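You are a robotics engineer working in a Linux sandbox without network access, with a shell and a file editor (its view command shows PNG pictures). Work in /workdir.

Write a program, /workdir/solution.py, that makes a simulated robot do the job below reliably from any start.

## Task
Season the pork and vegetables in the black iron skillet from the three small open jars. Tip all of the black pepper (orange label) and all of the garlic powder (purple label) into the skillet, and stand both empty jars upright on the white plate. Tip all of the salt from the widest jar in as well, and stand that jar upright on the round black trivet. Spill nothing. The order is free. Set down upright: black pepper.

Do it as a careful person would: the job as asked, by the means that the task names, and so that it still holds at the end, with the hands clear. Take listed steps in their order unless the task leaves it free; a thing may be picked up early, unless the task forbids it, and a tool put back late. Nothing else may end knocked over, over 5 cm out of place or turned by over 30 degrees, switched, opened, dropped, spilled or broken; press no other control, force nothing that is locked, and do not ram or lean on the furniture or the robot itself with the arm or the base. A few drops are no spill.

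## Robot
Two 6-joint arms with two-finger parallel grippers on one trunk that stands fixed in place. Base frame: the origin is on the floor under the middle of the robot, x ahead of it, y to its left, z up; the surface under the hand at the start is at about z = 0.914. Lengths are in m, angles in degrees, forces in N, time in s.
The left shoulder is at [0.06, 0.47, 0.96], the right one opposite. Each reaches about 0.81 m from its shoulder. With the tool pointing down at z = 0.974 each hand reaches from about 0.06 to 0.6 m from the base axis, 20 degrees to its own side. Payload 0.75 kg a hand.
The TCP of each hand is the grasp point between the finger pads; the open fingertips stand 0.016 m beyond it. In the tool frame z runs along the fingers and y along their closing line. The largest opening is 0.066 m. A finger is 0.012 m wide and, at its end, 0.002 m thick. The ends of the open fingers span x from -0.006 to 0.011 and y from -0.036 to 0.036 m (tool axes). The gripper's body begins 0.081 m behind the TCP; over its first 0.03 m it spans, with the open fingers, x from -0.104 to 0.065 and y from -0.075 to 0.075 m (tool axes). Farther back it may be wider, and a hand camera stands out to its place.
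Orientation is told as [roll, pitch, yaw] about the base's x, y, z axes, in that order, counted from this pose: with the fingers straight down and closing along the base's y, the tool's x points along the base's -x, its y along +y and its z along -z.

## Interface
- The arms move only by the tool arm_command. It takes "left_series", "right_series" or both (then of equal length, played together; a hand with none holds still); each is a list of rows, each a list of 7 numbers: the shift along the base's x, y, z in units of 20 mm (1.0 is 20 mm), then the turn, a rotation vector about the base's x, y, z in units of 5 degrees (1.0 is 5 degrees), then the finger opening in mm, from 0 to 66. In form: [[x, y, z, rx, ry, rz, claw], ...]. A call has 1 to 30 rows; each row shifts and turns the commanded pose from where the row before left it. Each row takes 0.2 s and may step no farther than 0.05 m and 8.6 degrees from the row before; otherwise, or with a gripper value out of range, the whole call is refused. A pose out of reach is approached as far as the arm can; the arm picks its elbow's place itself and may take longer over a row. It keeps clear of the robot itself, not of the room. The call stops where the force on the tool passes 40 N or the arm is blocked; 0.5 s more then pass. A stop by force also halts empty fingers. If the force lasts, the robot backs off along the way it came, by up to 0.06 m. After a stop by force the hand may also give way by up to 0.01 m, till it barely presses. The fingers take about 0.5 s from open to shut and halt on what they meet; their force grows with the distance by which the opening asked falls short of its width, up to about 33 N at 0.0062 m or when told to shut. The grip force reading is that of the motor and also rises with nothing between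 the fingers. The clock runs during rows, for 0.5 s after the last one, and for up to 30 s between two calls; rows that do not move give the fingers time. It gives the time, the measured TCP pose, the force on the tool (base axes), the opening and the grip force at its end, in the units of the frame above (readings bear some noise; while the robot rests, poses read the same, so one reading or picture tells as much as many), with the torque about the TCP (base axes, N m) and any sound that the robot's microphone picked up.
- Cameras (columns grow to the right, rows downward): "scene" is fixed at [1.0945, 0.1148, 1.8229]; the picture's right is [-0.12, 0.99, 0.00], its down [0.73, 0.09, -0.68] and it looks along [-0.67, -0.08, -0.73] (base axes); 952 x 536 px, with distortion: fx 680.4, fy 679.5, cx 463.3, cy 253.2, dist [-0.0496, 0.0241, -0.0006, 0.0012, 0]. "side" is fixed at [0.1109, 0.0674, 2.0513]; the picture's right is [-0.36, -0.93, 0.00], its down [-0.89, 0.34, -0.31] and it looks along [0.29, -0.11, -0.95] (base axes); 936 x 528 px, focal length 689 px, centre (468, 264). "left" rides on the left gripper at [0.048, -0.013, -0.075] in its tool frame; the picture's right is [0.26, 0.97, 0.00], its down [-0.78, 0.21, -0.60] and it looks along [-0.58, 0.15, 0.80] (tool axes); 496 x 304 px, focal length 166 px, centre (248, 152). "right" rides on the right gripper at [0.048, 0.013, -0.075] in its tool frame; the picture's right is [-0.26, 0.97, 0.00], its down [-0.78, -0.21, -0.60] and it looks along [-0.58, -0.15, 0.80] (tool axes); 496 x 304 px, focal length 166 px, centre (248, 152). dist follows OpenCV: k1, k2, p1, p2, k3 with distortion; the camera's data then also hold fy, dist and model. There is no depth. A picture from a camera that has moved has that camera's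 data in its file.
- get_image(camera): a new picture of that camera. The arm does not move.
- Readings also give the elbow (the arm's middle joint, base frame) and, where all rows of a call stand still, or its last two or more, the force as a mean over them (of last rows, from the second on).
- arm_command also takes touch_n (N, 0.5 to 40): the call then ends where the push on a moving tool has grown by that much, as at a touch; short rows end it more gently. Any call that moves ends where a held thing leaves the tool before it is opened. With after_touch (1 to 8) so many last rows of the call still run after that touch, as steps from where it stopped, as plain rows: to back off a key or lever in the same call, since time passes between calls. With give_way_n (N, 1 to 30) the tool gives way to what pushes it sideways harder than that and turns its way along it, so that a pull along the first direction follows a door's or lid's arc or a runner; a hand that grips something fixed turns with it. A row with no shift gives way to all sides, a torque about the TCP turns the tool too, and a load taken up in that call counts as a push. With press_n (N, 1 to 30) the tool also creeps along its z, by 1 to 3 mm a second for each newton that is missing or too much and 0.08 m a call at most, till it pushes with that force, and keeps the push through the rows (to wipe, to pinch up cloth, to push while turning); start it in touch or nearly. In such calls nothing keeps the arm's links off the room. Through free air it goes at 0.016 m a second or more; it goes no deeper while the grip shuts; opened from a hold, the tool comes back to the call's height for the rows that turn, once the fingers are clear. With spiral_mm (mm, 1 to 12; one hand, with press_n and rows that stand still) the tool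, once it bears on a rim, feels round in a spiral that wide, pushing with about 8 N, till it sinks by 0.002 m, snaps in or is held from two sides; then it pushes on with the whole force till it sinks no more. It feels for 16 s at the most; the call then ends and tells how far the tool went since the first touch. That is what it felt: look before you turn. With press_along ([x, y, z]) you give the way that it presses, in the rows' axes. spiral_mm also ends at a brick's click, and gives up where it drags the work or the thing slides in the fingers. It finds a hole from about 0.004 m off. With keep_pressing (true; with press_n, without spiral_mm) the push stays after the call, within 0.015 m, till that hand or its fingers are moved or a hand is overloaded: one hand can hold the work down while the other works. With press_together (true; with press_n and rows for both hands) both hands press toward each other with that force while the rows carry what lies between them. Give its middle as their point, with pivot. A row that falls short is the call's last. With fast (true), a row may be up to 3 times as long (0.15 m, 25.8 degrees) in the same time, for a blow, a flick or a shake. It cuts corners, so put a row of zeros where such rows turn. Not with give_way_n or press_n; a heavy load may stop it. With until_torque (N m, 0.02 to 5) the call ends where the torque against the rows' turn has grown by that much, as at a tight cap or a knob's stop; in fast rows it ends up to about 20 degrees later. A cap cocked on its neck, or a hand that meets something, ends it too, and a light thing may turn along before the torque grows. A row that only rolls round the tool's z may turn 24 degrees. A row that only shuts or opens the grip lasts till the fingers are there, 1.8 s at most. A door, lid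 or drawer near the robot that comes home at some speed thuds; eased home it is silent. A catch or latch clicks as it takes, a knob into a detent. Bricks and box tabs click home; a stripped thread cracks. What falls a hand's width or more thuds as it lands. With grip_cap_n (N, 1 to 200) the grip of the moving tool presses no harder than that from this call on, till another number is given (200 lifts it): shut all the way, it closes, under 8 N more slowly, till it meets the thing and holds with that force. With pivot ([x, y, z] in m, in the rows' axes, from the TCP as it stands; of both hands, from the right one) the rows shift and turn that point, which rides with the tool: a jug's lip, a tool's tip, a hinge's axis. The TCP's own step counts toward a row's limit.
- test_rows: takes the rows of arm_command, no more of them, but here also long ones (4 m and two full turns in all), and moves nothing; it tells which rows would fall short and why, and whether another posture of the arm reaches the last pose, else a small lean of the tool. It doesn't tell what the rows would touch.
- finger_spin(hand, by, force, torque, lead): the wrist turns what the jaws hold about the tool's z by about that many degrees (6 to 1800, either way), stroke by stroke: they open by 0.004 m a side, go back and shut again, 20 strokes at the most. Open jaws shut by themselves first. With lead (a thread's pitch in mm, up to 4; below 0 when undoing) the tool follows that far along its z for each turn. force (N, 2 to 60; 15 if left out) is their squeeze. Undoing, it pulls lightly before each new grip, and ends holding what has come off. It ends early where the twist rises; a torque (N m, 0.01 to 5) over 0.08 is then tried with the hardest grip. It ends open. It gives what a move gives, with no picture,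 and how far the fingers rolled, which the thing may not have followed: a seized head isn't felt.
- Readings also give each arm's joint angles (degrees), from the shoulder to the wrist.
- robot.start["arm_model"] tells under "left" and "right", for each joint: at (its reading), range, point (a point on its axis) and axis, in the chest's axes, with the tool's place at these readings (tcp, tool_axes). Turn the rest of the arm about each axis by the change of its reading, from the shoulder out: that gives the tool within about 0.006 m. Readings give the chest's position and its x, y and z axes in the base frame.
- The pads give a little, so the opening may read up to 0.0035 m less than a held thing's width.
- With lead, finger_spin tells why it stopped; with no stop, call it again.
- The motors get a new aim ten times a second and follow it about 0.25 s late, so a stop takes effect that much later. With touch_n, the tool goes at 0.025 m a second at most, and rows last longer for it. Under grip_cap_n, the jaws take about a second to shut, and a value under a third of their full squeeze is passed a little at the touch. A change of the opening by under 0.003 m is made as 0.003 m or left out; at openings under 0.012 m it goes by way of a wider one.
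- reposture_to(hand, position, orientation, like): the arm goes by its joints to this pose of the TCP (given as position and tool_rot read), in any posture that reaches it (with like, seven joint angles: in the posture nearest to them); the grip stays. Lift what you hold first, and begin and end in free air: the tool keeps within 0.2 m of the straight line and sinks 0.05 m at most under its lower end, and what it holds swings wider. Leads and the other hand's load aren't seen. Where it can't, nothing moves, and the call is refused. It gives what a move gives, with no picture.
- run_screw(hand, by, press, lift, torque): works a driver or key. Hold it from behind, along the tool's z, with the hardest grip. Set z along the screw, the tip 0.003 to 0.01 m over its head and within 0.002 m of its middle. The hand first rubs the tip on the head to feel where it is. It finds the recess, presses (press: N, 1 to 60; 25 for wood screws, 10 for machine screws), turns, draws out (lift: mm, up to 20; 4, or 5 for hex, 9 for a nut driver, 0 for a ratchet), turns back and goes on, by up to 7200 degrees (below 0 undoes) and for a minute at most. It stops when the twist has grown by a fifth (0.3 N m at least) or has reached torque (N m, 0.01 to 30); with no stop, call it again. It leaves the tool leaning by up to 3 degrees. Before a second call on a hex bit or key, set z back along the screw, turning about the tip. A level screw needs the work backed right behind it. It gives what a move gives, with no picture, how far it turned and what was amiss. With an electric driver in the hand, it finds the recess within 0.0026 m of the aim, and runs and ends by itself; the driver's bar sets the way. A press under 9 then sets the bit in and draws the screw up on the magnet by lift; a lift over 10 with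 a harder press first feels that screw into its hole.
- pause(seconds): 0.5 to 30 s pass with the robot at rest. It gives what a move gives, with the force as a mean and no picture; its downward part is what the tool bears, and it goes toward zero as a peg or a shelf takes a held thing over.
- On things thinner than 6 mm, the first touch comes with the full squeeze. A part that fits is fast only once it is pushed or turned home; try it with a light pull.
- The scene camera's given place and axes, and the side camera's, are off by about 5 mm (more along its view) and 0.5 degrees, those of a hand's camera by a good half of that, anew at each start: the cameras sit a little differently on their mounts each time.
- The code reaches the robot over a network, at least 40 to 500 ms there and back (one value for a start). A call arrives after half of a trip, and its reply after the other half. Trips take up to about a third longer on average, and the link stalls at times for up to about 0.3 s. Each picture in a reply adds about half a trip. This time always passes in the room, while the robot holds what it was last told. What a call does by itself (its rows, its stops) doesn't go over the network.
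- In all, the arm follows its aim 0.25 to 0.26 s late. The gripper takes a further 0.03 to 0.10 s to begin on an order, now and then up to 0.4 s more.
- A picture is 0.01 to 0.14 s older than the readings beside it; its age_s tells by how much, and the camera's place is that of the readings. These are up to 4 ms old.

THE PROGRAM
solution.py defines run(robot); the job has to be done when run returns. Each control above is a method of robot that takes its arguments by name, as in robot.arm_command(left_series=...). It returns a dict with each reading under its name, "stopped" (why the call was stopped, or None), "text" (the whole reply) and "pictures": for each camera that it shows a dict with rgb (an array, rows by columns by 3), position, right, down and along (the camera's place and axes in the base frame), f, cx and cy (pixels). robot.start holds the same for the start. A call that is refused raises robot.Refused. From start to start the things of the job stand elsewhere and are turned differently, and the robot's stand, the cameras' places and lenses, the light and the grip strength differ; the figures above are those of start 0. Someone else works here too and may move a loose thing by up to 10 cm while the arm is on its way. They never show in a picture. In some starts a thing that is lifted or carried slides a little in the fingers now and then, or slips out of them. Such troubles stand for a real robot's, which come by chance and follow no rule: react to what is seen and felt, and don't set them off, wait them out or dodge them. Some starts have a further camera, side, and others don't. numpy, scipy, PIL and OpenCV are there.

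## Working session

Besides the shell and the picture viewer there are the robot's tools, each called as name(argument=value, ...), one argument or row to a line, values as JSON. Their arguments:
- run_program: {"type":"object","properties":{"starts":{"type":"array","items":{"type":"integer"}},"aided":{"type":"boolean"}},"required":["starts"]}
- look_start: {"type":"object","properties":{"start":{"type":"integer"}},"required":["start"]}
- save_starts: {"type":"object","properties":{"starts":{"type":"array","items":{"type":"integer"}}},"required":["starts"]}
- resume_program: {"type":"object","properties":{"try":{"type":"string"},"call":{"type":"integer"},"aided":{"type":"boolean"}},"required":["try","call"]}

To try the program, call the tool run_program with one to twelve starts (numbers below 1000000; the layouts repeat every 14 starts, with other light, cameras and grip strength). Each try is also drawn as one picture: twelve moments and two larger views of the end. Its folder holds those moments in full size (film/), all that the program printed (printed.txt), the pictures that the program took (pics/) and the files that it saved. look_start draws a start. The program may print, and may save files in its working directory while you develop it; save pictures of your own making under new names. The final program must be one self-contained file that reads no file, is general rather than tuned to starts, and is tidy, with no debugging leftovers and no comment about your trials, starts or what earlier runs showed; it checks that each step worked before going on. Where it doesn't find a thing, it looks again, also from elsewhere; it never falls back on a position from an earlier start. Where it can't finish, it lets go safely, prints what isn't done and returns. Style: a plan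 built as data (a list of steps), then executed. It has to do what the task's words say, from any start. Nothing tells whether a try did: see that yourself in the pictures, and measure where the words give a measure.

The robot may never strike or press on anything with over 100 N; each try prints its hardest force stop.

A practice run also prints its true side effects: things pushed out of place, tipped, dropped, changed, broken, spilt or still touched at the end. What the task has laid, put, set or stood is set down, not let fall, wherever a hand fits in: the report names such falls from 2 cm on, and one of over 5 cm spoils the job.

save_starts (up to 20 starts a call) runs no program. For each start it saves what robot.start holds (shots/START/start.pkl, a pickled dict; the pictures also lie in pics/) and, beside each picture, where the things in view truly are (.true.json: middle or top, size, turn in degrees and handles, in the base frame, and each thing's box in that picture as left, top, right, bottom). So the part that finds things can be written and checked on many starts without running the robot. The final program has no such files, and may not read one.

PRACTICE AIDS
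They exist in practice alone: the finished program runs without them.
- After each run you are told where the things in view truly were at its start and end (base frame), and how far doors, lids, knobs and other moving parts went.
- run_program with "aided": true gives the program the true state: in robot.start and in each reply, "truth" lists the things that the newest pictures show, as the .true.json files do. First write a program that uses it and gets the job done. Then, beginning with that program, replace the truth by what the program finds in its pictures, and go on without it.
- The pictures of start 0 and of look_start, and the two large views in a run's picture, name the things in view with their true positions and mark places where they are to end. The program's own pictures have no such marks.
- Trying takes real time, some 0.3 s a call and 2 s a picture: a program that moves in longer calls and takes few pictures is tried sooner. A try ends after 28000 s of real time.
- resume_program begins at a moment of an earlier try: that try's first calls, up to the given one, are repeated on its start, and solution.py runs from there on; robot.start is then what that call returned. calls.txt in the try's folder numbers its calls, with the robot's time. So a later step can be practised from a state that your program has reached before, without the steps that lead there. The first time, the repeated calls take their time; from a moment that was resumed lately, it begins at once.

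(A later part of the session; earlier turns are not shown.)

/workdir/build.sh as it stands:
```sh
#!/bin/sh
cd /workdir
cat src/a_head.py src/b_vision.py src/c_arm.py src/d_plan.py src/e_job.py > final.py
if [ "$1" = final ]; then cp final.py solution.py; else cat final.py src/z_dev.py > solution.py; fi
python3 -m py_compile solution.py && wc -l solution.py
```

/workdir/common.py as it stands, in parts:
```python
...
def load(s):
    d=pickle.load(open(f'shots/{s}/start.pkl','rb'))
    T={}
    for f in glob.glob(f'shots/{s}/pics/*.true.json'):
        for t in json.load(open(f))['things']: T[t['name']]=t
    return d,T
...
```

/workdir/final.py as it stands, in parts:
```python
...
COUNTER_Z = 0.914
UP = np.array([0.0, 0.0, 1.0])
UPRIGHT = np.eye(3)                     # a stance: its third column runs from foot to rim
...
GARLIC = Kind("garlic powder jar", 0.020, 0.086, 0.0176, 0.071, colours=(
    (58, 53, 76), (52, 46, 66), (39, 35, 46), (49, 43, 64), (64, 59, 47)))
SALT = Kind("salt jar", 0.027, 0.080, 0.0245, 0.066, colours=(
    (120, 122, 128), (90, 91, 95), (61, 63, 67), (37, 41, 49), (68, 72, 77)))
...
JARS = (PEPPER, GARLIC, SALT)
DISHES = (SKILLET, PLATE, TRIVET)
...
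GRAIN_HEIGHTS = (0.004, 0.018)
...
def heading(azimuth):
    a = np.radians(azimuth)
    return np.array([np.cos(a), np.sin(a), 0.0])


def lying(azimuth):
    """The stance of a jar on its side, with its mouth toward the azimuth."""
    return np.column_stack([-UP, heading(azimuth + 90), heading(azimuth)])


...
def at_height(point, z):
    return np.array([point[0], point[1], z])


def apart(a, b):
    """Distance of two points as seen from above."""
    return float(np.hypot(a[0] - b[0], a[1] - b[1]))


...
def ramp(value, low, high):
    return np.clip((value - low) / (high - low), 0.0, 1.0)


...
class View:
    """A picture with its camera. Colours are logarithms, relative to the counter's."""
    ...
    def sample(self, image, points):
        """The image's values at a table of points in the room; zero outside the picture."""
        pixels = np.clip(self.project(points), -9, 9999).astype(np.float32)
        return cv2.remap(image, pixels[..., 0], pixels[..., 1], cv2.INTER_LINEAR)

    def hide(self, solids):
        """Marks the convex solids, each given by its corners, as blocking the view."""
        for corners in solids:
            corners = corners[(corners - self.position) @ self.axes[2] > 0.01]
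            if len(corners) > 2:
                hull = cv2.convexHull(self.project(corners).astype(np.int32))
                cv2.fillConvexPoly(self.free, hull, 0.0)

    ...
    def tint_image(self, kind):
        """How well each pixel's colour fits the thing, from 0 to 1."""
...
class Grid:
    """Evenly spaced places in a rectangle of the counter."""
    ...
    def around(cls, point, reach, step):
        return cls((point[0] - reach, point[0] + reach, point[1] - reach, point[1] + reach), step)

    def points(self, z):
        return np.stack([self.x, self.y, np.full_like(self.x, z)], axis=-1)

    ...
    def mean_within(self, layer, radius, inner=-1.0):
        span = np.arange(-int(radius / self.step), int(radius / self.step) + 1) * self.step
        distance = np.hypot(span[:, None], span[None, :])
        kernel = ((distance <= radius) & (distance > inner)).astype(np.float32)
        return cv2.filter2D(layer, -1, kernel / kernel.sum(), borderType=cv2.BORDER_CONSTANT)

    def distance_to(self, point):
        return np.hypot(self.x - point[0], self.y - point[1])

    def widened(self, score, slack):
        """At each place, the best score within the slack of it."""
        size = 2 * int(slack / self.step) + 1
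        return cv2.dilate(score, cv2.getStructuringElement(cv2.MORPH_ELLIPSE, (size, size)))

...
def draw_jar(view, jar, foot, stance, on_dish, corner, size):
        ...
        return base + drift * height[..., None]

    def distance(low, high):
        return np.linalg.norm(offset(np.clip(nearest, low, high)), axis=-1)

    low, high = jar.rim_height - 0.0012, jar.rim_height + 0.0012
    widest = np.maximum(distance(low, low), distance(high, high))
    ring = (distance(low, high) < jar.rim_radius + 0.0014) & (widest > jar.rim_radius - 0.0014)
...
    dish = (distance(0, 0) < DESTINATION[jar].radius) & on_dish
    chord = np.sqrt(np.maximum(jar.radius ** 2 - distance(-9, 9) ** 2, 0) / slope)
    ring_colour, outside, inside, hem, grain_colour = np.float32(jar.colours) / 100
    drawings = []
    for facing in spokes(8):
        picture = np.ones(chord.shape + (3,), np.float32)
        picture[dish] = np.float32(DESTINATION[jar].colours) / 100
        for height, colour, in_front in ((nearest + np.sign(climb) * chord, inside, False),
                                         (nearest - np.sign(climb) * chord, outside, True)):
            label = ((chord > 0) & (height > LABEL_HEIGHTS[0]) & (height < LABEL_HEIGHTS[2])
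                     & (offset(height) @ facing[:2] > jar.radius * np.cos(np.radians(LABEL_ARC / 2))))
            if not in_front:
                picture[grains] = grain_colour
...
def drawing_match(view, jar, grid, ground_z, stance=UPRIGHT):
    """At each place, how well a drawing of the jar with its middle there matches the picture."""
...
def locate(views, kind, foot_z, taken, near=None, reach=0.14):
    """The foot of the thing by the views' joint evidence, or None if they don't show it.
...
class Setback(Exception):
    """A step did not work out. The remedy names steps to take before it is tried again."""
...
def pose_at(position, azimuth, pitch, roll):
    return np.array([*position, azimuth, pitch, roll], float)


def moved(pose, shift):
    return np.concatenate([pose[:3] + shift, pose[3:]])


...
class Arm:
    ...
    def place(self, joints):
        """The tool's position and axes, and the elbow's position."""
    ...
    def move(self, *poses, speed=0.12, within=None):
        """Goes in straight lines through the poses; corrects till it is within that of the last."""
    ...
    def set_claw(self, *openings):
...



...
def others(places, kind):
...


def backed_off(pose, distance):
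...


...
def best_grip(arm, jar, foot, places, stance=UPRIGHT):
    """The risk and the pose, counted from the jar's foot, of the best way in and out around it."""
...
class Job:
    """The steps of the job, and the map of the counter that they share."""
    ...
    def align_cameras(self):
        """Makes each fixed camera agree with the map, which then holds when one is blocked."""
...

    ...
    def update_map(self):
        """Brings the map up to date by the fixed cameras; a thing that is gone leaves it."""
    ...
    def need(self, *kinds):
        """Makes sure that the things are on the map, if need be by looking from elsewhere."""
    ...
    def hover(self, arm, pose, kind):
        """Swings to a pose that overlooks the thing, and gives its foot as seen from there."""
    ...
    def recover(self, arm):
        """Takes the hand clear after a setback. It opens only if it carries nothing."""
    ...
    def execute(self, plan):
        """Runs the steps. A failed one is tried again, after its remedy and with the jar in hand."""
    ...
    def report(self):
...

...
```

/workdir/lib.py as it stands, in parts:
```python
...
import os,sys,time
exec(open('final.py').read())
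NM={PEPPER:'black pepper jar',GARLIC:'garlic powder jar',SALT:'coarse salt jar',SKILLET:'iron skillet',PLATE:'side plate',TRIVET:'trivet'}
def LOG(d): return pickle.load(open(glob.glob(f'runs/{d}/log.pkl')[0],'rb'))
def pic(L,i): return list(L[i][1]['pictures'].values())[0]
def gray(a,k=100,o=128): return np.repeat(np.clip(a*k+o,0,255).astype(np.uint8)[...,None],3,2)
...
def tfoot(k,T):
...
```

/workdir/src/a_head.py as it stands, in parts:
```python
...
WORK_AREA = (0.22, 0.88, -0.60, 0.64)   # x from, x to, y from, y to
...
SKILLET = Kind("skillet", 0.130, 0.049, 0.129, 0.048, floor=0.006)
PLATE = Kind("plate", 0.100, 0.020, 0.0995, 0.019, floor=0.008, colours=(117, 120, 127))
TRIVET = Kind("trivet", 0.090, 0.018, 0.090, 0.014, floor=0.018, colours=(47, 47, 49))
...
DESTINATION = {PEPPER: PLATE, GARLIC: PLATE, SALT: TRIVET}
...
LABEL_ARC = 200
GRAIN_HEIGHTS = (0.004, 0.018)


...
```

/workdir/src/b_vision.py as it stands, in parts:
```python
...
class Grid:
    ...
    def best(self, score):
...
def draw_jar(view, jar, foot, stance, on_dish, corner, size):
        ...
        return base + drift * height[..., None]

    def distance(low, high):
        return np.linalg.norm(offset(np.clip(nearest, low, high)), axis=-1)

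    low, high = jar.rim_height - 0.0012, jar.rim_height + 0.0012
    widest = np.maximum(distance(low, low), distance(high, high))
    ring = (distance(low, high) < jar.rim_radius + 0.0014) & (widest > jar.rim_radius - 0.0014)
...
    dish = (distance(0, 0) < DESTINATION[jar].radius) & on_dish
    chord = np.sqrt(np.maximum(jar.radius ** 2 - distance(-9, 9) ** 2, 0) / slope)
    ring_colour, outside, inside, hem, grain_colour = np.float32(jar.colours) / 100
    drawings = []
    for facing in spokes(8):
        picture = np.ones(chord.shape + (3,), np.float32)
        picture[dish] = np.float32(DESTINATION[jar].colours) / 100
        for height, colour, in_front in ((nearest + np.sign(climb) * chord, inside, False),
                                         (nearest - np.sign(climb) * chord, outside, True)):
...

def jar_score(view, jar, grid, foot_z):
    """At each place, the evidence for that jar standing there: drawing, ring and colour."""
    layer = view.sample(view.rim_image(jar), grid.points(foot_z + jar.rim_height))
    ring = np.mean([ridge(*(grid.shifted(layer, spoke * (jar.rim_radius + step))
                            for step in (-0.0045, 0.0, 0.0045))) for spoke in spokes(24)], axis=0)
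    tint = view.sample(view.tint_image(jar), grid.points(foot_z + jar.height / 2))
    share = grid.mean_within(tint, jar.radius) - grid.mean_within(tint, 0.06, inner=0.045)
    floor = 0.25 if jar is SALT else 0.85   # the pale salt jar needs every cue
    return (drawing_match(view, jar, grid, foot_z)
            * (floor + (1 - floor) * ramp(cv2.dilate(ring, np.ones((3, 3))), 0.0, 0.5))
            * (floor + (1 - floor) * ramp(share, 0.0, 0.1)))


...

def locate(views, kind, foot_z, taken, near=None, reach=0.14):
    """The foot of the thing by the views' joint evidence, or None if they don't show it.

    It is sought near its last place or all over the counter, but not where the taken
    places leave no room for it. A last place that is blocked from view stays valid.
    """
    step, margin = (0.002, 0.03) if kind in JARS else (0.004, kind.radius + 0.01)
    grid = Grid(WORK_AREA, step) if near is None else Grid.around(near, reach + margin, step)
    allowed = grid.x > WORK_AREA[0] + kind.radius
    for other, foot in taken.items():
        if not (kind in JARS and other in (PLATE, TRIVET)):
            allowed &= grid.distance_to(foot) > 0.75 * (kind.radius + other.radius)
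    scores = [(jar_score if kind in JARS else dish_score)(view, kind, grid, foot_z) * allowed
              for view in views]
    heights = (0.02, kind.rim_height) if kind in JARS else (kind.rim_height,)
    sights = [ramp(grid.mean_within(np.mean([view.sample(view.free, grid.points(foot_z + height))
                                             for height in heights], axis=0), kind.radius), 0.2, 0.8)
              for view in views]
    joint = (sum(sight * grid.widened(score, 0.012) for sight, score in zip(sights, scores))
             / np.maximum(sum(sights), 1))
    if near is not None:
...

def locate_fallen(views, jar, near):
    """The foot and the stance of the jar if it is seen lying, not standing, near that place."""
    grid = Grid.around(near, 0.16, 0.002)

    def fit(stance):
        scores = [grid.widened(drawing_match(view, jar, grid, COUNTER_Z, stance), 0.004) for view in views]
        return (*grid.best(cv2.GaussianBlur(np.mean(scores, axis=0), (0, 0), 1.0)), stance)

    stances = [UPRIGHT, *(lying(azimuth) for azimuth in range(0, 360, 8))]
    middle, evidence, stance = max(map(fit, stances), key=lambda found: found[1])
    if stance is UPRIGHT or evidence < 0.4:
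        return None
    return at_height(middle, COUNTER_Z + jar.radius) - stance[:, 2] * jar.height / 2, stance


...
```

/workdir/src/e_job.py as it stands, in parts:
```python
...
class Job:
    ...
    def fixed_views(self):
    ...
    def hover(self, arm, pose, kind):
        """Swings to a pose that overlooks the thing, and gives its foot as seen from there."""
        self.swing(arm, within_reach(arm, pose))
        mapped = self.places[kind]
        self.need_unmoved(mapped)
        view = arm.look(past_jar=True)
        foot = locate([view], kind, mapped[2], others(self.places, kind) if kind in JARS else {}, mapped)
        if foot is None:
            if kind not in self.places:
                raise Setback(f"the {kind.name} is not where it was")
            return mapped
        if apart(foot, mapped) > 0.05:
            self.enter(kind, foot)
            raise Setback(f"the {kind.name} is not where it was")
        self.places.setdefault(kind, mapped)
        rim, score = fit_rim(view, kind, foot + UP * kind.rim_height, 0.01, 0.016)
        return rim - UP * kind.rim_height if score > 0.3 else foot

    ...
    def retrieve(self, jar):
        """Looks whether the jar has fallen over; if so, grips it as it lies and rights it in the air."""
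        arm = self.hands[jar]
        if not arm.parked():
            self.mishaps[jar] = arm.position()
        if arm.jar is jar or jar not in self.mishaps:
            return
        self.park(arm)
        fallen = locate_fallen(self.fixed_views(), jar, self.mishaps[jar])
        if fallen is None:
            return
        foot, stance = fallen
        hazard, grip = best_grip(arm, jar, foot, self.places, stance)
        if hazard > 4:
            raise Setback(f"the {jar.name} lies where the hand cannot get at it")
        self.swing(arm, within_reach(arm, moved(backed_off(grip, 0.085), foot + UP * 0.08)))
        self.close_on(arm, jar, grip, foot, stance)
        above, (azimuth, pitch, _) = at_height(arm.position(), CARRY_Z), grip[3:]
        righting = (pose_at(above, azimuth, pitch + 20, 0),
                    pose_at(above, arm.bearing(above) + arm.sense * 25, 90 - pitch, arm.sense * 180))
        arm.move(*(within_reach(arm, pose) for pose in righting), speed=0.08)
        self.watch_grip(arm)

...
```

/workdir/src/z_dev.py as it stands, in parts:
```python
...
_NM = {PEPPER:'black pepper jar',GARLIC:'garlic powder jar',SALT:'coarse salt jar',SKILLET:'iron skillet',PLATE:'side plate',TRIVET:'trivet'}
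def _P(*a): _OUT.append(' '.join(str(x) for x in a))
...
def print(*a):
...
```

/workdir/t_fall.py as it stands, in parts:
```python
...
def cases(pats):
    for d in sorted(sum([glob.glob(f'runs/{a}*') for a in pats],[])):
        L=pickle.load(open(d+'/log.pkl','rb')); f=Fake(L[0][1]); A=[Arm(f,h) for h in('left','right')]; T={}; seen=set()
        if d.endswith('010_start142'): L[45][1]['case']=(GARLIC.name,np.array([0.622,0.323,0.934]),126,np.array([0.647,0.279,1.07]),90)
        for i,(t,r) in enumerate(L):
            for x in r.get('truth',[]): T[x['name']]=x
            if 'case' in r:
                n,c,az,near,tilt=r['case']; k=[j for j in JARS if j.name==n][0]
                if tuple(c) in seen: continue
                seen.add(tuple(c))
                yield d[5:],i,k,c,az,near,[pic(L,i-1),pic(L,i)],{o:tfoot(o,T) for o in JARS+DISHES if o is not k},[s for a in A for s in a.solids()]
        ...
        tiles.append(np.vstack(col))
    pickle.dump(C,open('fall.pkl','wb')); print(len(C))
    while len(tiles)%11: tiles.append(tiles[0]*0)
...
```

View /workdir/v/m.png

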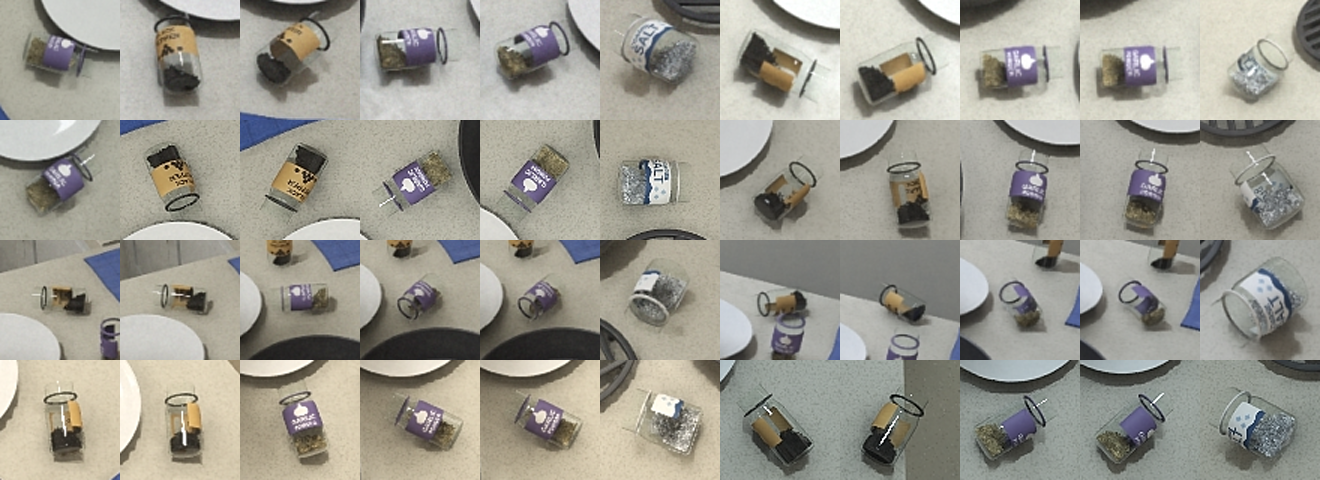

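```bash
cd /workdir; cat > t_fall2.py <<'E'
import sys
src=open('final.py').read()
from lib import *
var=sys.argv[1]
if 'g' in var: src=src.replace("distance(*GRAIN_HEIGHTS) <","distance(0.004, 0.018 if stance is UPRIGHT else 0.026) <")
if 'l' in var: src=src.replace("    drawings = []\n","    if stance is not UPRIGHT: outside=outside*1.25; hem=hem*1.25; ring_colour=ring_colour*0.7\n    drawings = []\n")
exec(src)
K={k.name:k for k in JARS+DISHES}
for d,i,n,c,az,near,P,taken,sol in pickle.load(open('fall.pkl','rb')):
    jar=K[n]
    if jar is SALT: continue
    V=[View(p) for p in P]; [v.hide(sol) for v in V]; taken={K[a]:b for a,b in taken.items()}
    t0=time.time(); grid=Grid.around(near,0.14,0.002); R=[]
    share=np.mean([ramp(grid.mean_within(t,jar.radius)-grid.mean_within(t,0.06,inner=0.045),0,0.2) for t in (v.sample(v.tint_image(jar),grid.points(COUNTER_Z+jar.radius)) for v in V)],axis=0)
    for a in range(0,360,10):
        sc=[grid.widened(drawing_match(v,jar,grid,COUNTER_Z,lying(a)),0.004) for v in V]
        R.append(cv2.GaussianBlur(np.mean(sc,axis=0),(0,0),1.0))
    R=np.array(R); A=np.arange(0,360,10); da=(A-az+180)%360-180; out=''
    for S in (R,R*(0.5+0.5*share)):
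        ok=(np.abs(da)<25)[:,None,None]&(grid.distance_to(c)<0.02)
        j=np.unravel_index(np.argmax(S*ok),S.shape); f=np.unravel_index(np.argmax(S*~ok),S.shape)
        out+=' | true %.2f da %3.0f d %2.0f false %.2f da %4.0f d %3.0f'%(S[j],da[j[0]],grid.distance_to(c)[j[1:]]*1000,S[f],da[f[0]],grid.distance_to(c)[f[1:]]*1000)
    up=locate(V,jar,COUNTER_Z,taken,at_height(near,COUNTER_Z))
    print(d[4:],n[:6],out,'up',None if up is None else round(apart(up,c)*1000),'%.0fs'%(time.time()-t0),flush=True)
E
export OMP_NUM_THREADS=1 OPENBLAS_NUM_THREADS=1; (timeout 560 python3 t_fall2.py x > v/a.txt &  timeout 560 python3 t_fall2.py gl > v/b.txt; wait); cat v/a.txt; echo; cat v/b.txt
```

```text
start142 garlic  | true 0.43 da   4 d  2 false 0.42 da  -36 d 108 | true 0.43 da   4 d  2 false 0.39 da  -26 d  14 up None 14s
start0 black   | true 0.44 da  -7 d  5 false 0.37 da   33 d  16 | true 0.40 da   3 d  2 false 0.35 da  153 d  14 up None 14s
start0 black   | true 0.44 da  -4 d  7 false 0.37 da   26 d  11 | true 0.43 da  -4 d  7 false 0.37 da   26 d  11 up None 14s
start0 garlic  | true 0.45 da  -2 d  5 false 0.36 da   28 d  16 | true 0.45 da  -2 d  5 false 0.36 da -172 d   5 up None 15s
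start0 garlic  | true 0.42 da  -2 d  8 false 0.36 da   28 d  17 | true 0.42 da  -2 d  6 false 0.34 da   28 d  16 up None 11s
start11 black   | true 0.51 da   0 d  7 false 0.42 da  -30 d  27 | true 0.51 da   0 d  7 false 0.42 da  -30 d  27 up 31 14s
start11 black   | true 0.58 da   0 d  7 false 0.39 da -180 d  11 | true 0.58 da   0 d  7 false 0.39 da -180 d  11 up None 13s
start11 garlic  | true 0.39 da  -3 d  8 false 0.35 da  -33 d  30 | true 0.39 da  -3 d  8 false 0.34 da   27 d   7 up None 10s
start11 garlic  | true 0.39 da   1 d  5 false 0.35 da  -29 d  25 | true 0.39 da   1 d  5 false 0.32 da   31 d   6 up None 11s
start12 black   | true 0.50 da  -9 d  3 false 0.42 da  -39 d  16 | true 0.50 da  -9 d  3 false 0.42 da  -39 d  16 up None 8s
start12 black   | true 0.53 da  -6 d  6 false 0.38 da  -36 d  19 | true 0.53 da  -6 d  6 false 0.38 da  -36 d  19 up None 10s
start12 garlic  | true 0.50 da  -0 d  4 false 0.41 da   10 d  21 | true 0.50 da  -0 d  4 false 0.39 da   10 d  21 up None 8s
start12 garlic  | true 0.41 da -10 d  4 false 0.40 da -130 d 142 | true 0.41 da -10 d  4 false 0.35 da  -30 d   6 up 7 9s
start12 garlic  | true 0.43 da -10 d  4 false 0.41 da  150 d 142 | true 0.43 da -10 d  4 false 0.35 da  -30 d   5 up 9 9s
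start2 black   | true 0.55 da  -2 d  4 false 0.42 da   18 d  21 | true 0.55 da  -2 d  4 false 0.42 da   18 d  21 up None 10s
start2 black   | true 0.52 da  -0 d 10 false 0.42 da   30 d  29 | true 0.52 da  -0 d 10 false 0.42 da   30 d  29 up None 10s
start2 garlic  | true 0.49 da   3 d  6 false 0.39 da -137 d  94 | true 0.37 da   3 d  6 false 0.27 da  173 d   8 up None 11s
start2 garlic  | true 0.46 da   3 d  6 false 0.36 da  173 d  10 | true 0.35 da   3 d  6 false 0.29 da  -77 d  10 up None 11s

start142 garlic  | true 0.51 da   4 d  1 false 0.44 da  -36 d 109 | true 0.51 da   4 d  1 false 0.42 da  -26 d  14 up None 14s
start0 black   | true 0.43 da  -7 d  5 false 0.37 da  -27 d  10 | true 0.38 da   3 d  2 false 0.35 da  163 d   7 up None 14s
start0 black   | true 0.47 da  -4 d  7 false 0.39 da   26 d   9 | true 0.46 da  -4 d  7 false 0.39 da   26 d   9 up None 15s
start0 garlic  | true 0.49 da  -2 d  5 false 0.39 da   28 d  13 | true 0.49 da  -2 d  5 false 0.37 da   28 d  11 up None 13s
start0 garlic  | true 0.46 da  -2 d  5 false 0.38 da   28 d  12 | true 0.46 da  -2 d  5 false 0.36 da   28 d  10 up None 12s
start11 black   | true 0.53 da   0 d  7 false 0.40 da  -30 d  25 | true 0.53 da   0 d  7 false 0.40 da  -30 d  25 up 31 14s
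start11 black   | true 0.56 da   0 d  7 false 0.41 da -180 d  11 | true 0.56 da   0 d  7 false 0.41 da -180 d  11 up None 13s
start11 garlic  | true 0.47 da  -3 d  7 false 0.39 da   27 d   7 | true 0.47 da  -3 d  7 false 0.36 da   27 d   6 up None 11s
start11 garlic  | true 0.48 da   1 d  9 false 0.40 da   31 d   9 | true 0.48 da   1 d  9 false 0.38 da   31 d   5 up None 11s
start12 black   | true 0.52 da   1 d  1 false 0.41 da  -29 d  12 | true 0.52 da   1 d  1 false 0.41 da  -29 d  12 up None 9s
start12 black   | true 0.51 da  -6 d  4 false 0.38 da  -36 d  17 | true 0.51 da  -6 d  4 false 0.38 da  -36 d  17 up None 9s
start12 garlic  | true 0.55 da  -0 d  4 false 0.42 da   30 d  15 | true 0.55 da  -0 d  4 false 0.40 da   30 d  14 up None 8s
start12 garlic  | true 0.46 da   0 d  6 false 0.38 da -130 d 142 | true 0.46 da   0 d  6 false 0.37 da  -30 d   6 up 7 9s
start12 garlic  | true 0.47 da   0 d  5 false 0.40 da  150 d 141 | true 0.47 da   0 d  5 false 0.37 da  -30 d   5 up 9 9s
start2 black   | true 0.57 da  -2 d  4 false 0.44 da   18 d  21 | true 0.57 da  -2 d  4 false 0.44 da   18 d  21 up None 10s
start2 black   | true 0.52 da  -0 d  9 false 0.43 da   30 d  29 | true 0.52 da  -0 d  9 false 0.43 da   30 d  29 up None 10s
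start2 garlic  | true 0.49 da   3 d  6 false 0.39 da -137 d  88 | true 0.37 da   3 d  6 false 0.28 da  173 d   8 up None 11s
start2 garlic  | true 0.48 da   3 d  7 false 0.37 da -137 d 135 | true 0.37 da   3 d  5 false 0.28 da  173 d   8 up None 11s
```

```bash
cd /workdir; python3 - <<'E'
exec(open('/dev/stdin').read()) if 0 else None
E
cat > ed.py <<'E'
def edit(p, pairs):
    s=open(p).read()
    for a,b in pairs:
        assert s.count(a)==1,(p,a,s.count(a))
        s=s.replace(a,b)
    open(p,'w').write(s)
E
python3 - <<'E'
from ed import edit
edit('src/b_vision.py',[
('''    grains = (distance(*GRAIN_HEIGHTS) < jar.radius - 0.0035) & (not on_dish)
''','''    grains = (distance(0.004, 0.018 if stance is UPRIGHT else 0.026) < jar.radius - 0.0035) & (not on_dish)
'''),
('''    drawings = []
''','''    if stance is not UPRIGHT:       # the light from above then falls on the label, not on the ring
        ring_colour, outside, hem = 0.7 * ring_colour, 1.25 * outside, 1.25 * hem
    drawings = []
'''),
('''def locate_fallen(views, jar, near):
    """The foot and the stance of the jar if it is seen lying, not standing, near that place."""
    grid = Grid.around(near, 0.16, 0.002)

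    def fit(stance):
        scores = [grid.widened(drawing_match(view, jar, grid, COUNTER_Z, stance), 0.004) for view in views]
        return (*grid.best(cv2.GaussianBlur(np.mean(scores, axis=0), (0, 0), 1.0)), stance)

    stances = [UPRIGHT, *(lying(azimuth) for azimuth in range(0, 360, 8))]
    middle, evidence, stance = max(map(fit, stances), key=lambda found: found[1])
    if stance is UPRIGHT or evidence < 0.4:
        return None
''','''def locate_fallen(views, jar, taken, near):
    """The foot and the stance of the jar if it is seen lying, not standing, near that place."""
    grid = Grid.around(near, 0.15, 0.002)
    tint = np.max([tint_share(view, jar, grid, COUNTER_Z + jar.radius) for view in views], axis=0)
    weight = room_for(jar, grid, taken) * (0.5 + 0.5 * ramp(tint, 0.0, 0.15))

    def fit(stance):
        scores = [grid.widened(drawing_match(view, jar, grid, COUNTER_Z, stance), 0.006) for view in views]
        return (*grid.best(cv2.GaussianBlur(np.mean(scores, axis=0), (0, 0), 1.5) * weight), stance)

    middle, evidence, stance = max((fit(lying(azimuth)) for azimuth in range(0, 360, 10)),
                                   key=lambda found: found[1])
    if evidence < max(0.38, fit(UPRIGHT)[1] + 0.04):
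        return None
'''),
('''    tint = view.sample(view.tint_image(jar), grid.points(foot_z + jar.height / 2))
    share = grid.mean_within(tint, jar.radius) - grid.mean_within(tint, 0.06, inner=0.045)
''','''    share = tint_share(view, jar, grid, foot_z + jar.height / 2)
'''),
('''def jar_score(view, jar, grid, foot_z):''','''def tint_share(view, jar, grid, middle_z):
    """At each place, how much more of the jar's colour lies there than round about."""
    tint = view.sample(view.tint_image(jar), grid.points(middle_z))
    return grid.mean_within(tint, jar.radius) - grid.mean_within(tint, 0.06, inner=0.045)


def jar_score(view, jar, grid, foot_z):'''),
('''    allowed = grid.x > WORK_AREA[0] + kind.radius
    for other, foot in taken.items():
        if not (kind in JARS and other in (PLATE, TRIVET)):
            allowed &= grid.distance_to(foot) > 0.75 * (kind.radius + other.radius)
''','''    allowed = room_for(kind, grid, taken)
'''),
('''def locate(views, kind,''','''def room_for(kind, grid, taken):
    """The places at which the other things leave room for this one."""
    allowed = grid.x > WORK_AREA[0] + kind.radius
    for other, foot in taken.items():
        if other is not kind and not (kind in JARS and other in (PLATE, TRIVET)):
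            allowed &= grid.distance_to(foot) > 0.75 * (kind.radius + other.radius)
    return allowed


def locate(views, kind,'''),
])
edit('src/a_head.py',[('GRAIN_HEIGHTS = (0.004, 0.018)\n','')])
edit('src/e_job.py',[('locate_fallen(self.fixed_views(), jar, self.mishaps[jar])','locate_fallen(self.fixed_views(), jar, self.places, self.mishaps[jar])'),
('others(self.places, kind) if kind in JARS else {}','self.places if kind in JARS else {}')])
E
./build.sh; cat > t_fall3.py <<'E'
import sys
from lib import *
exec(open('final.py').read().replace("    if evidence < max(0.38, fit(UPRIGHT)[1] + 0.04):","    global E; E=(evidence,fit(UPRIGHT)[1])\n    if 0:"))
K={k.name:k for k in JARS+DISHES}
if sys.argv[1]=='l':
  for d,i,n,c,az,near,P,taken,sol in pickle.load(open('fall.pkl','rb')):
    jar=K[n]
    V=[View(p) for p in P]; [v.hide(sol) for v in V]; taken={K[a]:b for a,b in taken.items()}
    f,st=locate_fallen(V,jar,taken,near)
    print(d[4:],n[:6],'%.2f %.2f'%E,'d %.0f'%(1000*apart(f+st[:,2]*jar.height/2,c)),'da %.0f'%((np.degrees(np.arctan2(st[1,2],st[0,2]))-az+180)%360-180),flush=True)
else:
  for s in (0,1,8,9,13,100,101,102,5000,5001,77777,123456):
    d,T=load(s); V=[View(d['pictures'][c]) for c in('scene','side')]; o=str(s)
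    for k in JARS:
        f,st=locate_fallen(V,k,{o:tfoot(o,T) if 0 else np.array(T[{a.name:b for a,b in NM.items()}[o.name]]['centre'])-([0.0625,0,0] if o is SKILLET else 0) for o in JARS+DISHES},np.array(T[{a.name:b for a,b in NM.items()}[k.name]]['centre'])); o+=' | %.2f %.2f'%E
    print(o,flush=True)
E
export OMP_NUM_THREADS=1 OPENBLAS_NUM_THREADS=1; (timeout 570 python3 t_fall3.py l > v/a.txt &  timeout 570 python3 t_fall3.py u > v/b.txt; wait); cat v/a.txt; echo; cat v/b.txt
```

```text
1277 solution.py
start142 garlic 0.50 0.34 d 1 da 4
start0 black  0.46 0.29 d 4 da -7
start0 black  0.47 0.27 d 7 da -4
start0 garlic 0.49 0.29 d 7 da -2
start0 garlic 0.47 0.26 d 7 da -2
start0 salt j 0.37 0.26 d 6 da -1
start11 black  0.54 0.36 d 7 da 0
start11 black  0.57 0.29 d 7 da 0
start11 garlic 0.47 0.28 d 7 da -3
start11 garlic 0.49 0.27 d 9 da 1
start11 salt j 0.32 0.27 d 81 da -104
start12 black  0.52 0.29 d 1 da 1
start12 black  0.50 0.28 d 6 da -6
start12 garlic 0.54 0.33 d 4 da -0
start12 garlic 0.46 0.34 d 6 da 0
start12 garlic 0.47 0.31 d 5 da 0
start12 salt j 0.39 0.30 d 180 da -118
start2 black  0.57 0.31 d 4 da -2
start2 black  0.52 0.34 d 9 da -0
start2 garlic 0.48 0.23 d 6 da 3
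start2 garlic 0.48 0.23 d 7 da 3
start2 salt j 0.48 0.23 d 5 da 2

0 | 0.36 0.44 | 0.31 0.39 | 0.49 0.32
1 | 0.34 0.65 | 0.20 0.38 | 0.47 0.44
8 | 0.40 0.43 | 0.26 0.51 | 0.39 0.40
9 | 0.35 0.53 | 0.31 0.35 | 0.42 0.44
13 | 0.38 0.62 | 0.30 0.45 | 0.43 0.50
100 | 0.32 0.37 | 0.33 0.61 | 0.36 0.49
101 | 0.29 0.55 | 0.32 0.55 | 0.37 0.54
102 | 0.36 0.56 | 0.37 0.55 | 0.37 0.47
5000 | 0.41 0.41 | 0.31 0.52 | 0.53 0.49
5001 | 0.36 0.62 | 0.33 0.60 | 0.36 0.51
77777 | 0.38 0.70 | 0.23 0.48 | 0.37 0.47
123456 | 0.33 0.62 | 0.21 0.34 | 0.37 0.56
```

```bash
cd /workdir; python3 - <<'E'
from ed import edit
edit('src/b_vision.py',[
('''    def fit(stance):
        scores = [grid.widened(drawing_match(view, jar, grid, COUNTER_Z, stance), 0.006) for view in views]
''','''    def fit(stance, ground_z=COUNTER_Z):
        scores = [grid.widened(drawing_match(view, jar, grid, ground_z, stance), 0.006) for view in views]
'''),
('''    if evidence < max(0.38, fit(UPRIGHT)[1] + 0.04):
''','''    standing = max(fit(UPRIGHT, COUNTER_Z + floor)[1] for floor in (0.0, DESTINATION[jar].floor))
    if evidence < max(0.42, standing + 0.05):
'''),
])
edit('src/e_job.py',[
('''        """Looks whether the jar has fallen over; if so, grips it as it lies and rights it in the air."""
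''','''        """Looks whether the jar has fallen over; if so, grips it as it lies and rights it in the air.

        The pale salt jar cannot be made out on its side, so it is only ever sought upright.
        """
'''),
('''        fallen = locate_fallen(self.fixed_views(), jar, self.places, self.mishaps[jar])
        if fallen is None:
''','''        fallen = jar is not SALT and locate_fallen(self.fixed_views(), jar, self.places, self.mishaps[jar])
        if not fallen:
'''),
])
E
./build.sh
```

```text
1281 solution.py
```

run_program(
  starts=[142,480011,1],
  aided=true,
)

```text
start 142: the program ran to its end; ended at 406 s after 193 calls; force stops 0; side effects: none; picture: runs/013_start142/film.png
truly, at the start (base frame, m): coarse salt jar middle [0.65, -0.267, 0.954], turned -102.0 degrees; iron skillet middle [0.623, 0.0, 0.945], turned 0.0 degrees; trivet middle [0.489, -0.276, 0.923], turned 77.0 degrees; garlic powder jar middle [0.654, 0.277, 0.957], turned 4.0 degrees; side plate middle [0.504, 0.274, 0.924], turned 83.0 degrees; black pepper jar middle [0.638, 0.452, 0.957], turned 164.0 degrees; oven mode dial middle [0.367, -0.63, 0.812], turned to 0.0 degrees (shut 0.0, open 270.0); rice glass middle [0.54, -0.75, 0.96], turned -90.0 degrees
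truly, at the end (base frame, m): coarse salt jar middle [0.492, -0.288, 0.972], turned -113.0 degrees; iron skillet middle [0.623, 0.0, 0.945], turned 0.0 degrees; trivet middle [0.489, -0.276, 0.923], turned 77.0 degrees; garlic powder jar middle [0.535, 0.251, 0.963], turned 1.0 degrees; side plate middle [0.504, 0.274, 0.924], turned 83.0 degrees; black pepper jar middle [0.473, 0.288, 0.963], turned 141.0 degrees; oven mode dial middle [0.367, -0.63, 0.812], turned to 0.0 degrees (shut 0.0, open 270.0); rice glass middle [0.54, -0.75, 0.96], turned -90.0 degrees
truly, parts that move: oven mode dial turns from 0 (shut) to 270 (open) degrees: 0 at the start, 0 to 0 on the way, 0 at the end; top drawer slides from 0 (shut) to 475 (open) mm: 0 at the start, 0 to 0 on the way, 0 at the end; rear left burner knob turns from 0 (shut) to 150 (open) degrees: 0 at the start, 0 to 0 on the way, 0 at the end; pepper mill crank turns from 0 (shut) to 360 (open) degrees: 0 at the start, 0 to 0 on the way, 0 at the end; front left burner knob turns from 0 (shut) to 150 (open) degrees: 0 at the start, 0 to 0 on the way, 0 at the end
All three jars are emptied and stand in place.

start 480011: the program ran to its end; ended at 323 s after 193 calls; force stops 0; side effects: none; picture: runs/013_start480011/film.png
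truly, at the start (base frame, m): coarse salt jar middle [0.618, -0.225, 0.954], turned 152.0 degrees; iron skillet middle [0.623, 0.0, 0.945], turned 0.0 degrees; trivet middle [0.513, -0.377, 0.923], turned 176.0 degrees; garlic powder jar middle [0.662, 0.185, 0.957], turned 161.0 degrees; side plate middle [0.5, 0.29, 0.924], turned -82.0 degrees; black pepper jar middle [0.655, 0.422, 0.957], turned -147.0 degrees; oven mode dial middle [0.367, -0.63, 0.812], turned to 0.0 degrees (shut 0.0, open 270.0); rice glass middle [0.54, -0.75, 0.96], turned -90.0 degrees
truly, at the end (base frame, m): coarse salt jar middle [0.511, -0.372, 0.972], turned 138.0 degrees; iron skillet middle [0.623, 0.0, 0.945], turned 0.0 degrees; trivet middle [0.513, -0.377, 0.923], turned 176.0 degrees; garlic powder jar middle [0.534, 0.27, 0.963], turned 153.0 degrees; side plate middle [0.5, 0.29, 0.924], turned -82.0 degrees; black pepper jar middle [0.485, 0.325, 0.963], turned -161.0 degrees; oven mode dial middle [0.367, -0.63, 0.812], turned to 0.0 degrees (shut 0.0, open 270.0); rice glass middle [0.54, -0.75, 0.96], turned -90.0 degrees
truly, parts that move: oven mode dial turns from 0 (shut) to 270 (open) degrees: 0 at the start, 0 to 0 on the way, 0 at the end; rear left burner knob turns from 0 (shut) to 150 (open) degrees: 0 at the start, 0 to 0 on the way, 0 at the end; top drawer slides from 0 (shut) to 475 (open) mm: 0 at the start, 0 to 0 on the way, 0 at the end; front left burner knob turns from 0 (shut) to 150 (open) degrees: 0 at the start, 0 to 0 on the way, 0 at the end; pepper mill crank turns from 0 (shut) to 360 (open) degrees: 0 at the start, 0 to 0 on the way, 0 at the end
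All three jars are emptied and stand in place.

start 1: the program ran to its end; ended at 299 s after 183 calls; force stops 0; side effects: none; picture: runs/013_start1/film.png
truly, at the start (base frame, m): coarse salt jar middle [0.706, -0.247, 0.954], turned 25.0 degrees; iron skillet middle [0.673, 0.05, 0.945], turned 0.0 degrees; trivet middle [0.545, -0.298, 0.923], turned -97.0 degrees; garlic powder jar middle [0.698, 0.223, 0.957], turned -155.0 degrees; side plate middle [0.547, 0.311, 0.924], turned -4.0 degrees; black pepper jar middle [0.694, 0.401, 0.957], turned 158.0 degrees; oven mode dial middle [0.417, -0.58, 0.812], turned to 0.0 degrees (shut 0.0, open 270.0); carrot slice middle [0.56, 0.05, 0.925], turned -90.0 degrees; rice glass middle [0.59, -0.7, 0.96], turned -90.0 degrees; smoked pork chunk middle [0.609, 0.097, 0.928], turned -90.0 degrees; smoked pork chunk middle [0.571, -0.001, 0.928], turned -90.0 degrees
truly, at the end (base frame, m): coarse salt jar middle [0.552, -0.301, 0.972], turned 17.0 degrees; iron skillet middle [0.673, 0.05, 0.945], turned 0.0 degrees; trivet middle [0.545, -0.298, 0.923], turned -97.0 degrees; garlic powder jar middle [0.585, 0.294, 0.963], turned -154.0 degrees; side plate middle [0.547, 0.311, 0.924], turned -4.0 degrees; black pepper jar middle [0.518, 0.31, 0.963], turned 144.0 degrees; oven mode dial middle [0.417, -0.58, 0.812], turned to 0.0 degrees (shut 0.0, open 270.0); carrot slice middle [0.56, 0.05, 0.925], turned -90.0 degrees; smoked pork chunk middle [0.609, 0.097, 0.928], turned -90.0 degrees; rice glass middle [0.59, -0.7, 0.96], turned -90.0 degrees; smoked pork chunk middle [0.571, -0.001, 0.928], turned -90.0 degrees
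truly, parts that move: oven mode dial turns from 0 (shut) to 270 (open) degrees: 0 at the start, 0 to 0 on the way, 0 at the end; top drawer slides from 0 (shut) to 475 (open) mm: 0 at the start, 0 to 0 on the way, 0 at the end; rear left burner knob turns from 0 (shut) to 150 (open) degrees: 0 at the start, 0 to 0 on the way, 0 at the end; front left burner knob turns from 0 (shut) to 150 (open) degrees: 0 at the start, 0 to 0 on the way, 0 at the end; pepper mill crank turns from 0 (shut) to 360 (open) degrees: 0 at the start, 0 to 0 on the way, 0 at the end
All three jars are emptied and stand in place.
```

```bash
cd /workdir; python3 - <<'E'
from lib import *
L=LOG('010_start142'); s={k:v for k,v in L[0][1].items() if k not in('pictures','truth','text')}
open('src/x_res.py','w').write('''
_S0 = %r
def _run0(robot):
    now = robot.start
    robot.start = {**_S0, 'pictures': dict.fromkeys(('scene', 'side', 'left', 'right'))}
    job = Job(robot)
    for a in job.arms: a.reading = now
    arm = job.hands[GARLIC] = job.arms[0]; arm.claw = 0.0
    job.recover(arm)
    job.update_map(); job.places.pop(GARLIC, None); job.align_cameras()
    job.execute([(s, GARLIC) for s in ('retrieve', 'take', 'tip', 'stand', 'withdraw', 'check')])
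    job.report()
'''%s)
E
cat final.py src/z_dev.py src/x_res.py > solution.py; python3 -m py_compile solution.py
```

```text
(no output)
```

resume_program(
  try="010_start142",
  call=19,
  aided=true,
)

```text
start 142: the program ran to its end; ended at 235 s after 70 calls; force stops 0; side effects: none; picture: runs/014_start142/film.png
truly, at the start (base frame, m): coarse salt jar middle [0.65, -0.267, 0.954], turned -102.0 degrees; iron skillet middle [0.623, 0.0, 0.945], turned 0.0 degrees; trivet middle [0.489, -0.276, 0.923], turned 77.0 degrees; garlic powder jar middle [0.654, 0.277, 0.957], turned 4.0 degrees; side plate middle [0.504, 0.274, 0.924], turned 83.0 degrees; black pepper jar middle [0.638, 0.452, 0.957], turned 164.0 degrees; oven mode dial middle [0.367, -0.63, 0.812], turned to 0.0 degrees (shut 0.0, open 270.0); rice glass middle [0.54, -0.75, 0.96], turned -90.0 degrees
truly, at the end (base frame, m): coarse salt jar middle [0.65, -0.267, 0.954], turned -102.0 degrees; iron skillet middle [0.623, 0.0, 0.945], turned 0.0 degrees; trivet middle [0.489, -0.276, 0.923], turned 77.0 degrees; garlic powder jar middle [0.542, 0.268, 0.963], turned 9.0 degrees; side plate middle [0.504, 0.274, 0.924], turned 83.0 degrees; black pepper jar middle [0.638, 0.452, 0.957], turned 164.0 degrees; oven mode dial middle [0.367, -0.63, 0.812], turned to 0.0 degrees (shut 0.0, open 270.0); rice glass middle [0.54, -0.75, 0.96], turned -90.0 degrees
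truly, parts that move: oven mode dial turns from 0 (shut) to 270 (open) degrees: 0 at the start, 0 to 0 on the way, 0 at the end; top drawer slides from 0 (shut) to 475 (open) mm: 0 at the start, 0 to 0 on the way, 0 at the end
Not done: the black pepper jar is not emptied; the salt jar is not emptied; the black pepper jar does not stand on the plate; the salt jar does not stand on the trivet
```

```bash
cd /workdir; grep -v -E 'fixed_views' runs/014_start142/out.txt | sed -n 8,48p | cut -c1-150
```

```text
16 take/hover/look pic left
      locate garlic powder jar [0.6568 0.2763 0.914 ] err [ 2. -3.  0.]
      fit garlic powder jar s0.43 shift [ 0.1  0.2 -4.8] err [ 1.9 -2.5 -4.8]
17 take/close_on/move/follow t124.9 l 6 d [ -8.7   8.5 -58.4] at [0.6158 0.3139 1.0087] F [8.6, -0.3, 6.6] w 0.0658 
18 take/close_on/sight/look pic left
      fit garlic powder jar s0.75 shift [0.3 3.3 4.8] err [2.2 0.8 0. ]
19 take/close_on/move/follow t127.2 l 2 d [ 17.3 -10.   -1.6] at [0.6295 0.3057 1.0038] F [-20.0, 4.4, -3.9] w 0.0658 
20 take/close_on/move/follow t128.3 l 1 d [ 0.1  2.  -3.7] at [0.6306 0.3052 1.0016] F [-19.3, 1.4, -4.0] w 0.0658 
21 take/close_on/sight/look pic left
      fit garlic powder jar s0.63 shift [-0.  -1.4 -1. ] err [ 2.2 -0.5 -1. ]
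22 take/close_on/move/follow t131.8 l 8 d [ 27.5 -29.6 -50.4] at [0.6577 0.2779 0.949 ] F [-21.1, 4.9, -2.4] w 0.0658 
23 take/close_on/sight/look pic left
      fit garlic powder jar s0.72 shift [0.3 1.3 0.8] err [ 2.5  0.8 -0.2]
24 take/close_on/set_claw t134.9 l 5 d [0. 0. 0.] at [0.6587 0.2779 0.9491] F [-8.8, 2.4, 1.3] w 0.0369 
25 take/rise/move/follow t138.7 l 14 d [-10.5   5.8 132.9] at [0.6531 0.2827 1.069 ] F [-16.3, 3.1, -10.2] w 0.0369 
      TRUE garlic powder jar [0.651, 0.284, 1.077] tilt 0
26 take/watch_grip/look pic left
      TRUE garlic powder jar [0.651, 0.285, 1.079] tilt 0
      fit garlic powder jar s0.76 shift [0.9 1.  9. ] err [ 1.6  0.2 -0.3]
      grip ok height 34.4 true 34.0 foot [-23.7421  -0.      24.9264]
29 tip/hover/swing/follow t146.3 l 16 d [-142.2 -246.2    4.2] at [0.5122 0.0341 1.0656] F [0.4, 0.1, -7.1] w 0.0369 
      TRUE garlic powder jar [0.511, 0.037, 1.074] tilt 1
32 tip/hover/look pic left
      locate skillet [ 0.5529 -0.0026  0.914 ] err [-8. -3.  0.]
      fit skillet s0.73 shift [ 5.3 -1.7  1. ] err [-2.2 -4.2  1. ]
33 tip/move/follow t154.4 l 15 d [ 91.2 -36.  -11.3] at [ 0.5982 -0.0015  1.0706] F [-21.7, 13.1, -3.7] w 0.0369 
      TRUE garlic powder jar [0.592, 0.003, 1.073] tilt 64
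34 tip/move/follow t160.3 l 25 d [ -6.  -49.  -10.1] at [ 0.5965 -0.0487  1.0664] F [5.0, -3.9, 5.0] w 0.0369 
      TRUE garlic powder jar [0.591, -0.044, 1.061] tilt 140
      TRUE garlic powder jar [0.591, -0.044, 1.059] tilt 140
36 tip/move/follow t170.2 l 30 d [-69.9  85.8  30.6] at [0.5284 0.0337 1.0681] F [9.1, -6.8, -2.5] w 0.0369 
      TRUE garlic powder jar [0.527, 0.036, 1.076] tilt 9
37 tip/move/follow t171.6 l 2 d [-12.9   1.9   8. ] at [0.5159 0.0361 1.0785] F [-2.8, 2.3, -9.9] w 0.0369 
      TRUE garlic powder jar [0.515, 0.038, 1.087] tilt 4
      TRUE garlic powder jar [0.514, 0.039, 1.092] tilt 4
40 stand/hover/swing/follow t181.9 l 28 d [-75.7 321.4 -33.4] at [0.4368 0.3586 1.0688] F [13.6, -1.4, 5.3] w 0.0369 
      TRUE garlic powder jar [0.434, 0.36, 1.076] tilt 1
43 stand/hover/look pic left
      locate plate [0.5069 0.2666 0.914 ] err [ 3. -7.  0.]
      fit plate s0.81 shift [-0.9  3.9  3.2] err [ 2.  -3.6  3.2]
44 stand/move/follow t190.5 l 21 d [108.5 -91.3 -79.1] at [0.5413 0.2696 0.9978] F [2.8, 0.1, 6.7] w 0.0369 
```

```bash
cd /workdir; head -12 runs/014_start142/out.txt | cut -c1-150; head -22 runs/014_start142/calls.txt | tail -5; python3 - <<'E'
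from lib import *
L=LOG('014_start142'); print(L[0][1]['text'][:200], L[0][1]['stopped'],[x for x in L[0][1].get('truth',[]) if 'garlic p' in x['name']])
E
```

```text
1 recover/set_claw t55.2 l 3 d [0. 0. 0.] at [0.6566 0.2779 1.0682] F [-23.1, 4.4, -8.8] w 0.0658 
      SOUND ['heard: thud']
      TRUE garlic powder jar [0.655, 0.279, 0.957] tilt 0
2 update_map/fixed_views pic scene
3 update_map/fixed_views pic side
4 align_cameras/fixed_views pic scene
5 align_cameras/fixed_views pic side
6 retrieve/park/follow t74.8 l 30 d [-210.8  135.9   79. ] at [0.4516 0.4123 1.1466] F [15.7, -1.5, 7.8] w 0.0658 
7 retrieve/park/follow t80.0 l 21 d [-150.3   57.    12.6] at [0.301  0.4714 1.1653] F [11.3, -1.7, 8.2] w 0.0658 
8 retrieve/fixed_views pic scene
9 retrieve/fixed_views pic side
10 take/need/update_map/fixed_views pic scene
18 50.1 s arm_command
19 53.5 s arm_command
20 55.2 s arm_command
21 55.6 s get_image
22 56.4 s get_image
t: 53.5
left_position: [0.6561, 0.2768, 1.0686]
left_tool_rot: [-0.3, 40.3, 135.8]
left_contact_force: [-28.4, 4.8, -11.6]
left_moment: [-0.18, -0.3, 0.09]
left_width: 0.0369
left_grasp_force: 33.1
le None [{'name': 'garlic powder jar', 'centre': [0.654, 0.279, 1.075], 'size': [0.04, 0.04, 0.086], 'yaw': 4.0, 'tilt': 0, 'foot_top_z': [1.032, 1.118]}]
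```

```bash
cd /workdir; cat > src/x_top.py <<'E'

# ---- experiment: topple the small jars, then do the job
_lf0 = locate_fallen
def locate_fallen(views, jar, taken, near):
    f = _lf0(views, jar, taken, near)
    _P('>>>   fallen', jar.name, 'true', _TR[_NM[jar]]['centre'], _TR[_NM[jar]].get('tilt'), None if f is None else (f[0] + f[1][:, 2] * jar.height / 2, np.degrees(np.arctan2(f[1][1, 2], f[1][0, 2])).round()))
    return f
_take0 = Job.take; _DONE = set()
def _take(job, jar):
    if jar is SALT or jar in _DONE: return _take0(job, jar)
    _DONE.add(jar); arm = job.hands[jar]; job.need(jar)
    grip = best_grip(arm, jar, job.places[jar], job.places)[1]
    foot = job.hover(arm, moved(backed_off(grip, 0.07), job.places[jar] + UP * 0.07), jar)
    arm.set_claw(0.004)
    h = heading(grip[3]); p = pose_at(at_height(foot + 0.045 * h, COUNTER_Z + 0.085), grip[3], 58, grip[5])
    arm.move(moved(p, UP * 0.05), p, speed=0.06)
    arm.move(moved(p, -0.075 * h - UP * 0.008), speed=0.05)
    arm.move(moved(arm.aim, UP * 0.07 + 0.05 * h), speed=0.08)
    raise Setback('test: toppled %s' % _TR[_NM[jar]].get('tilt'))
Job.take = _take
E
cat final.py src/z_dev.py src/x_top.py > solution.py; python3 -m py_compile solution.py
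```

```text
(no output)
```

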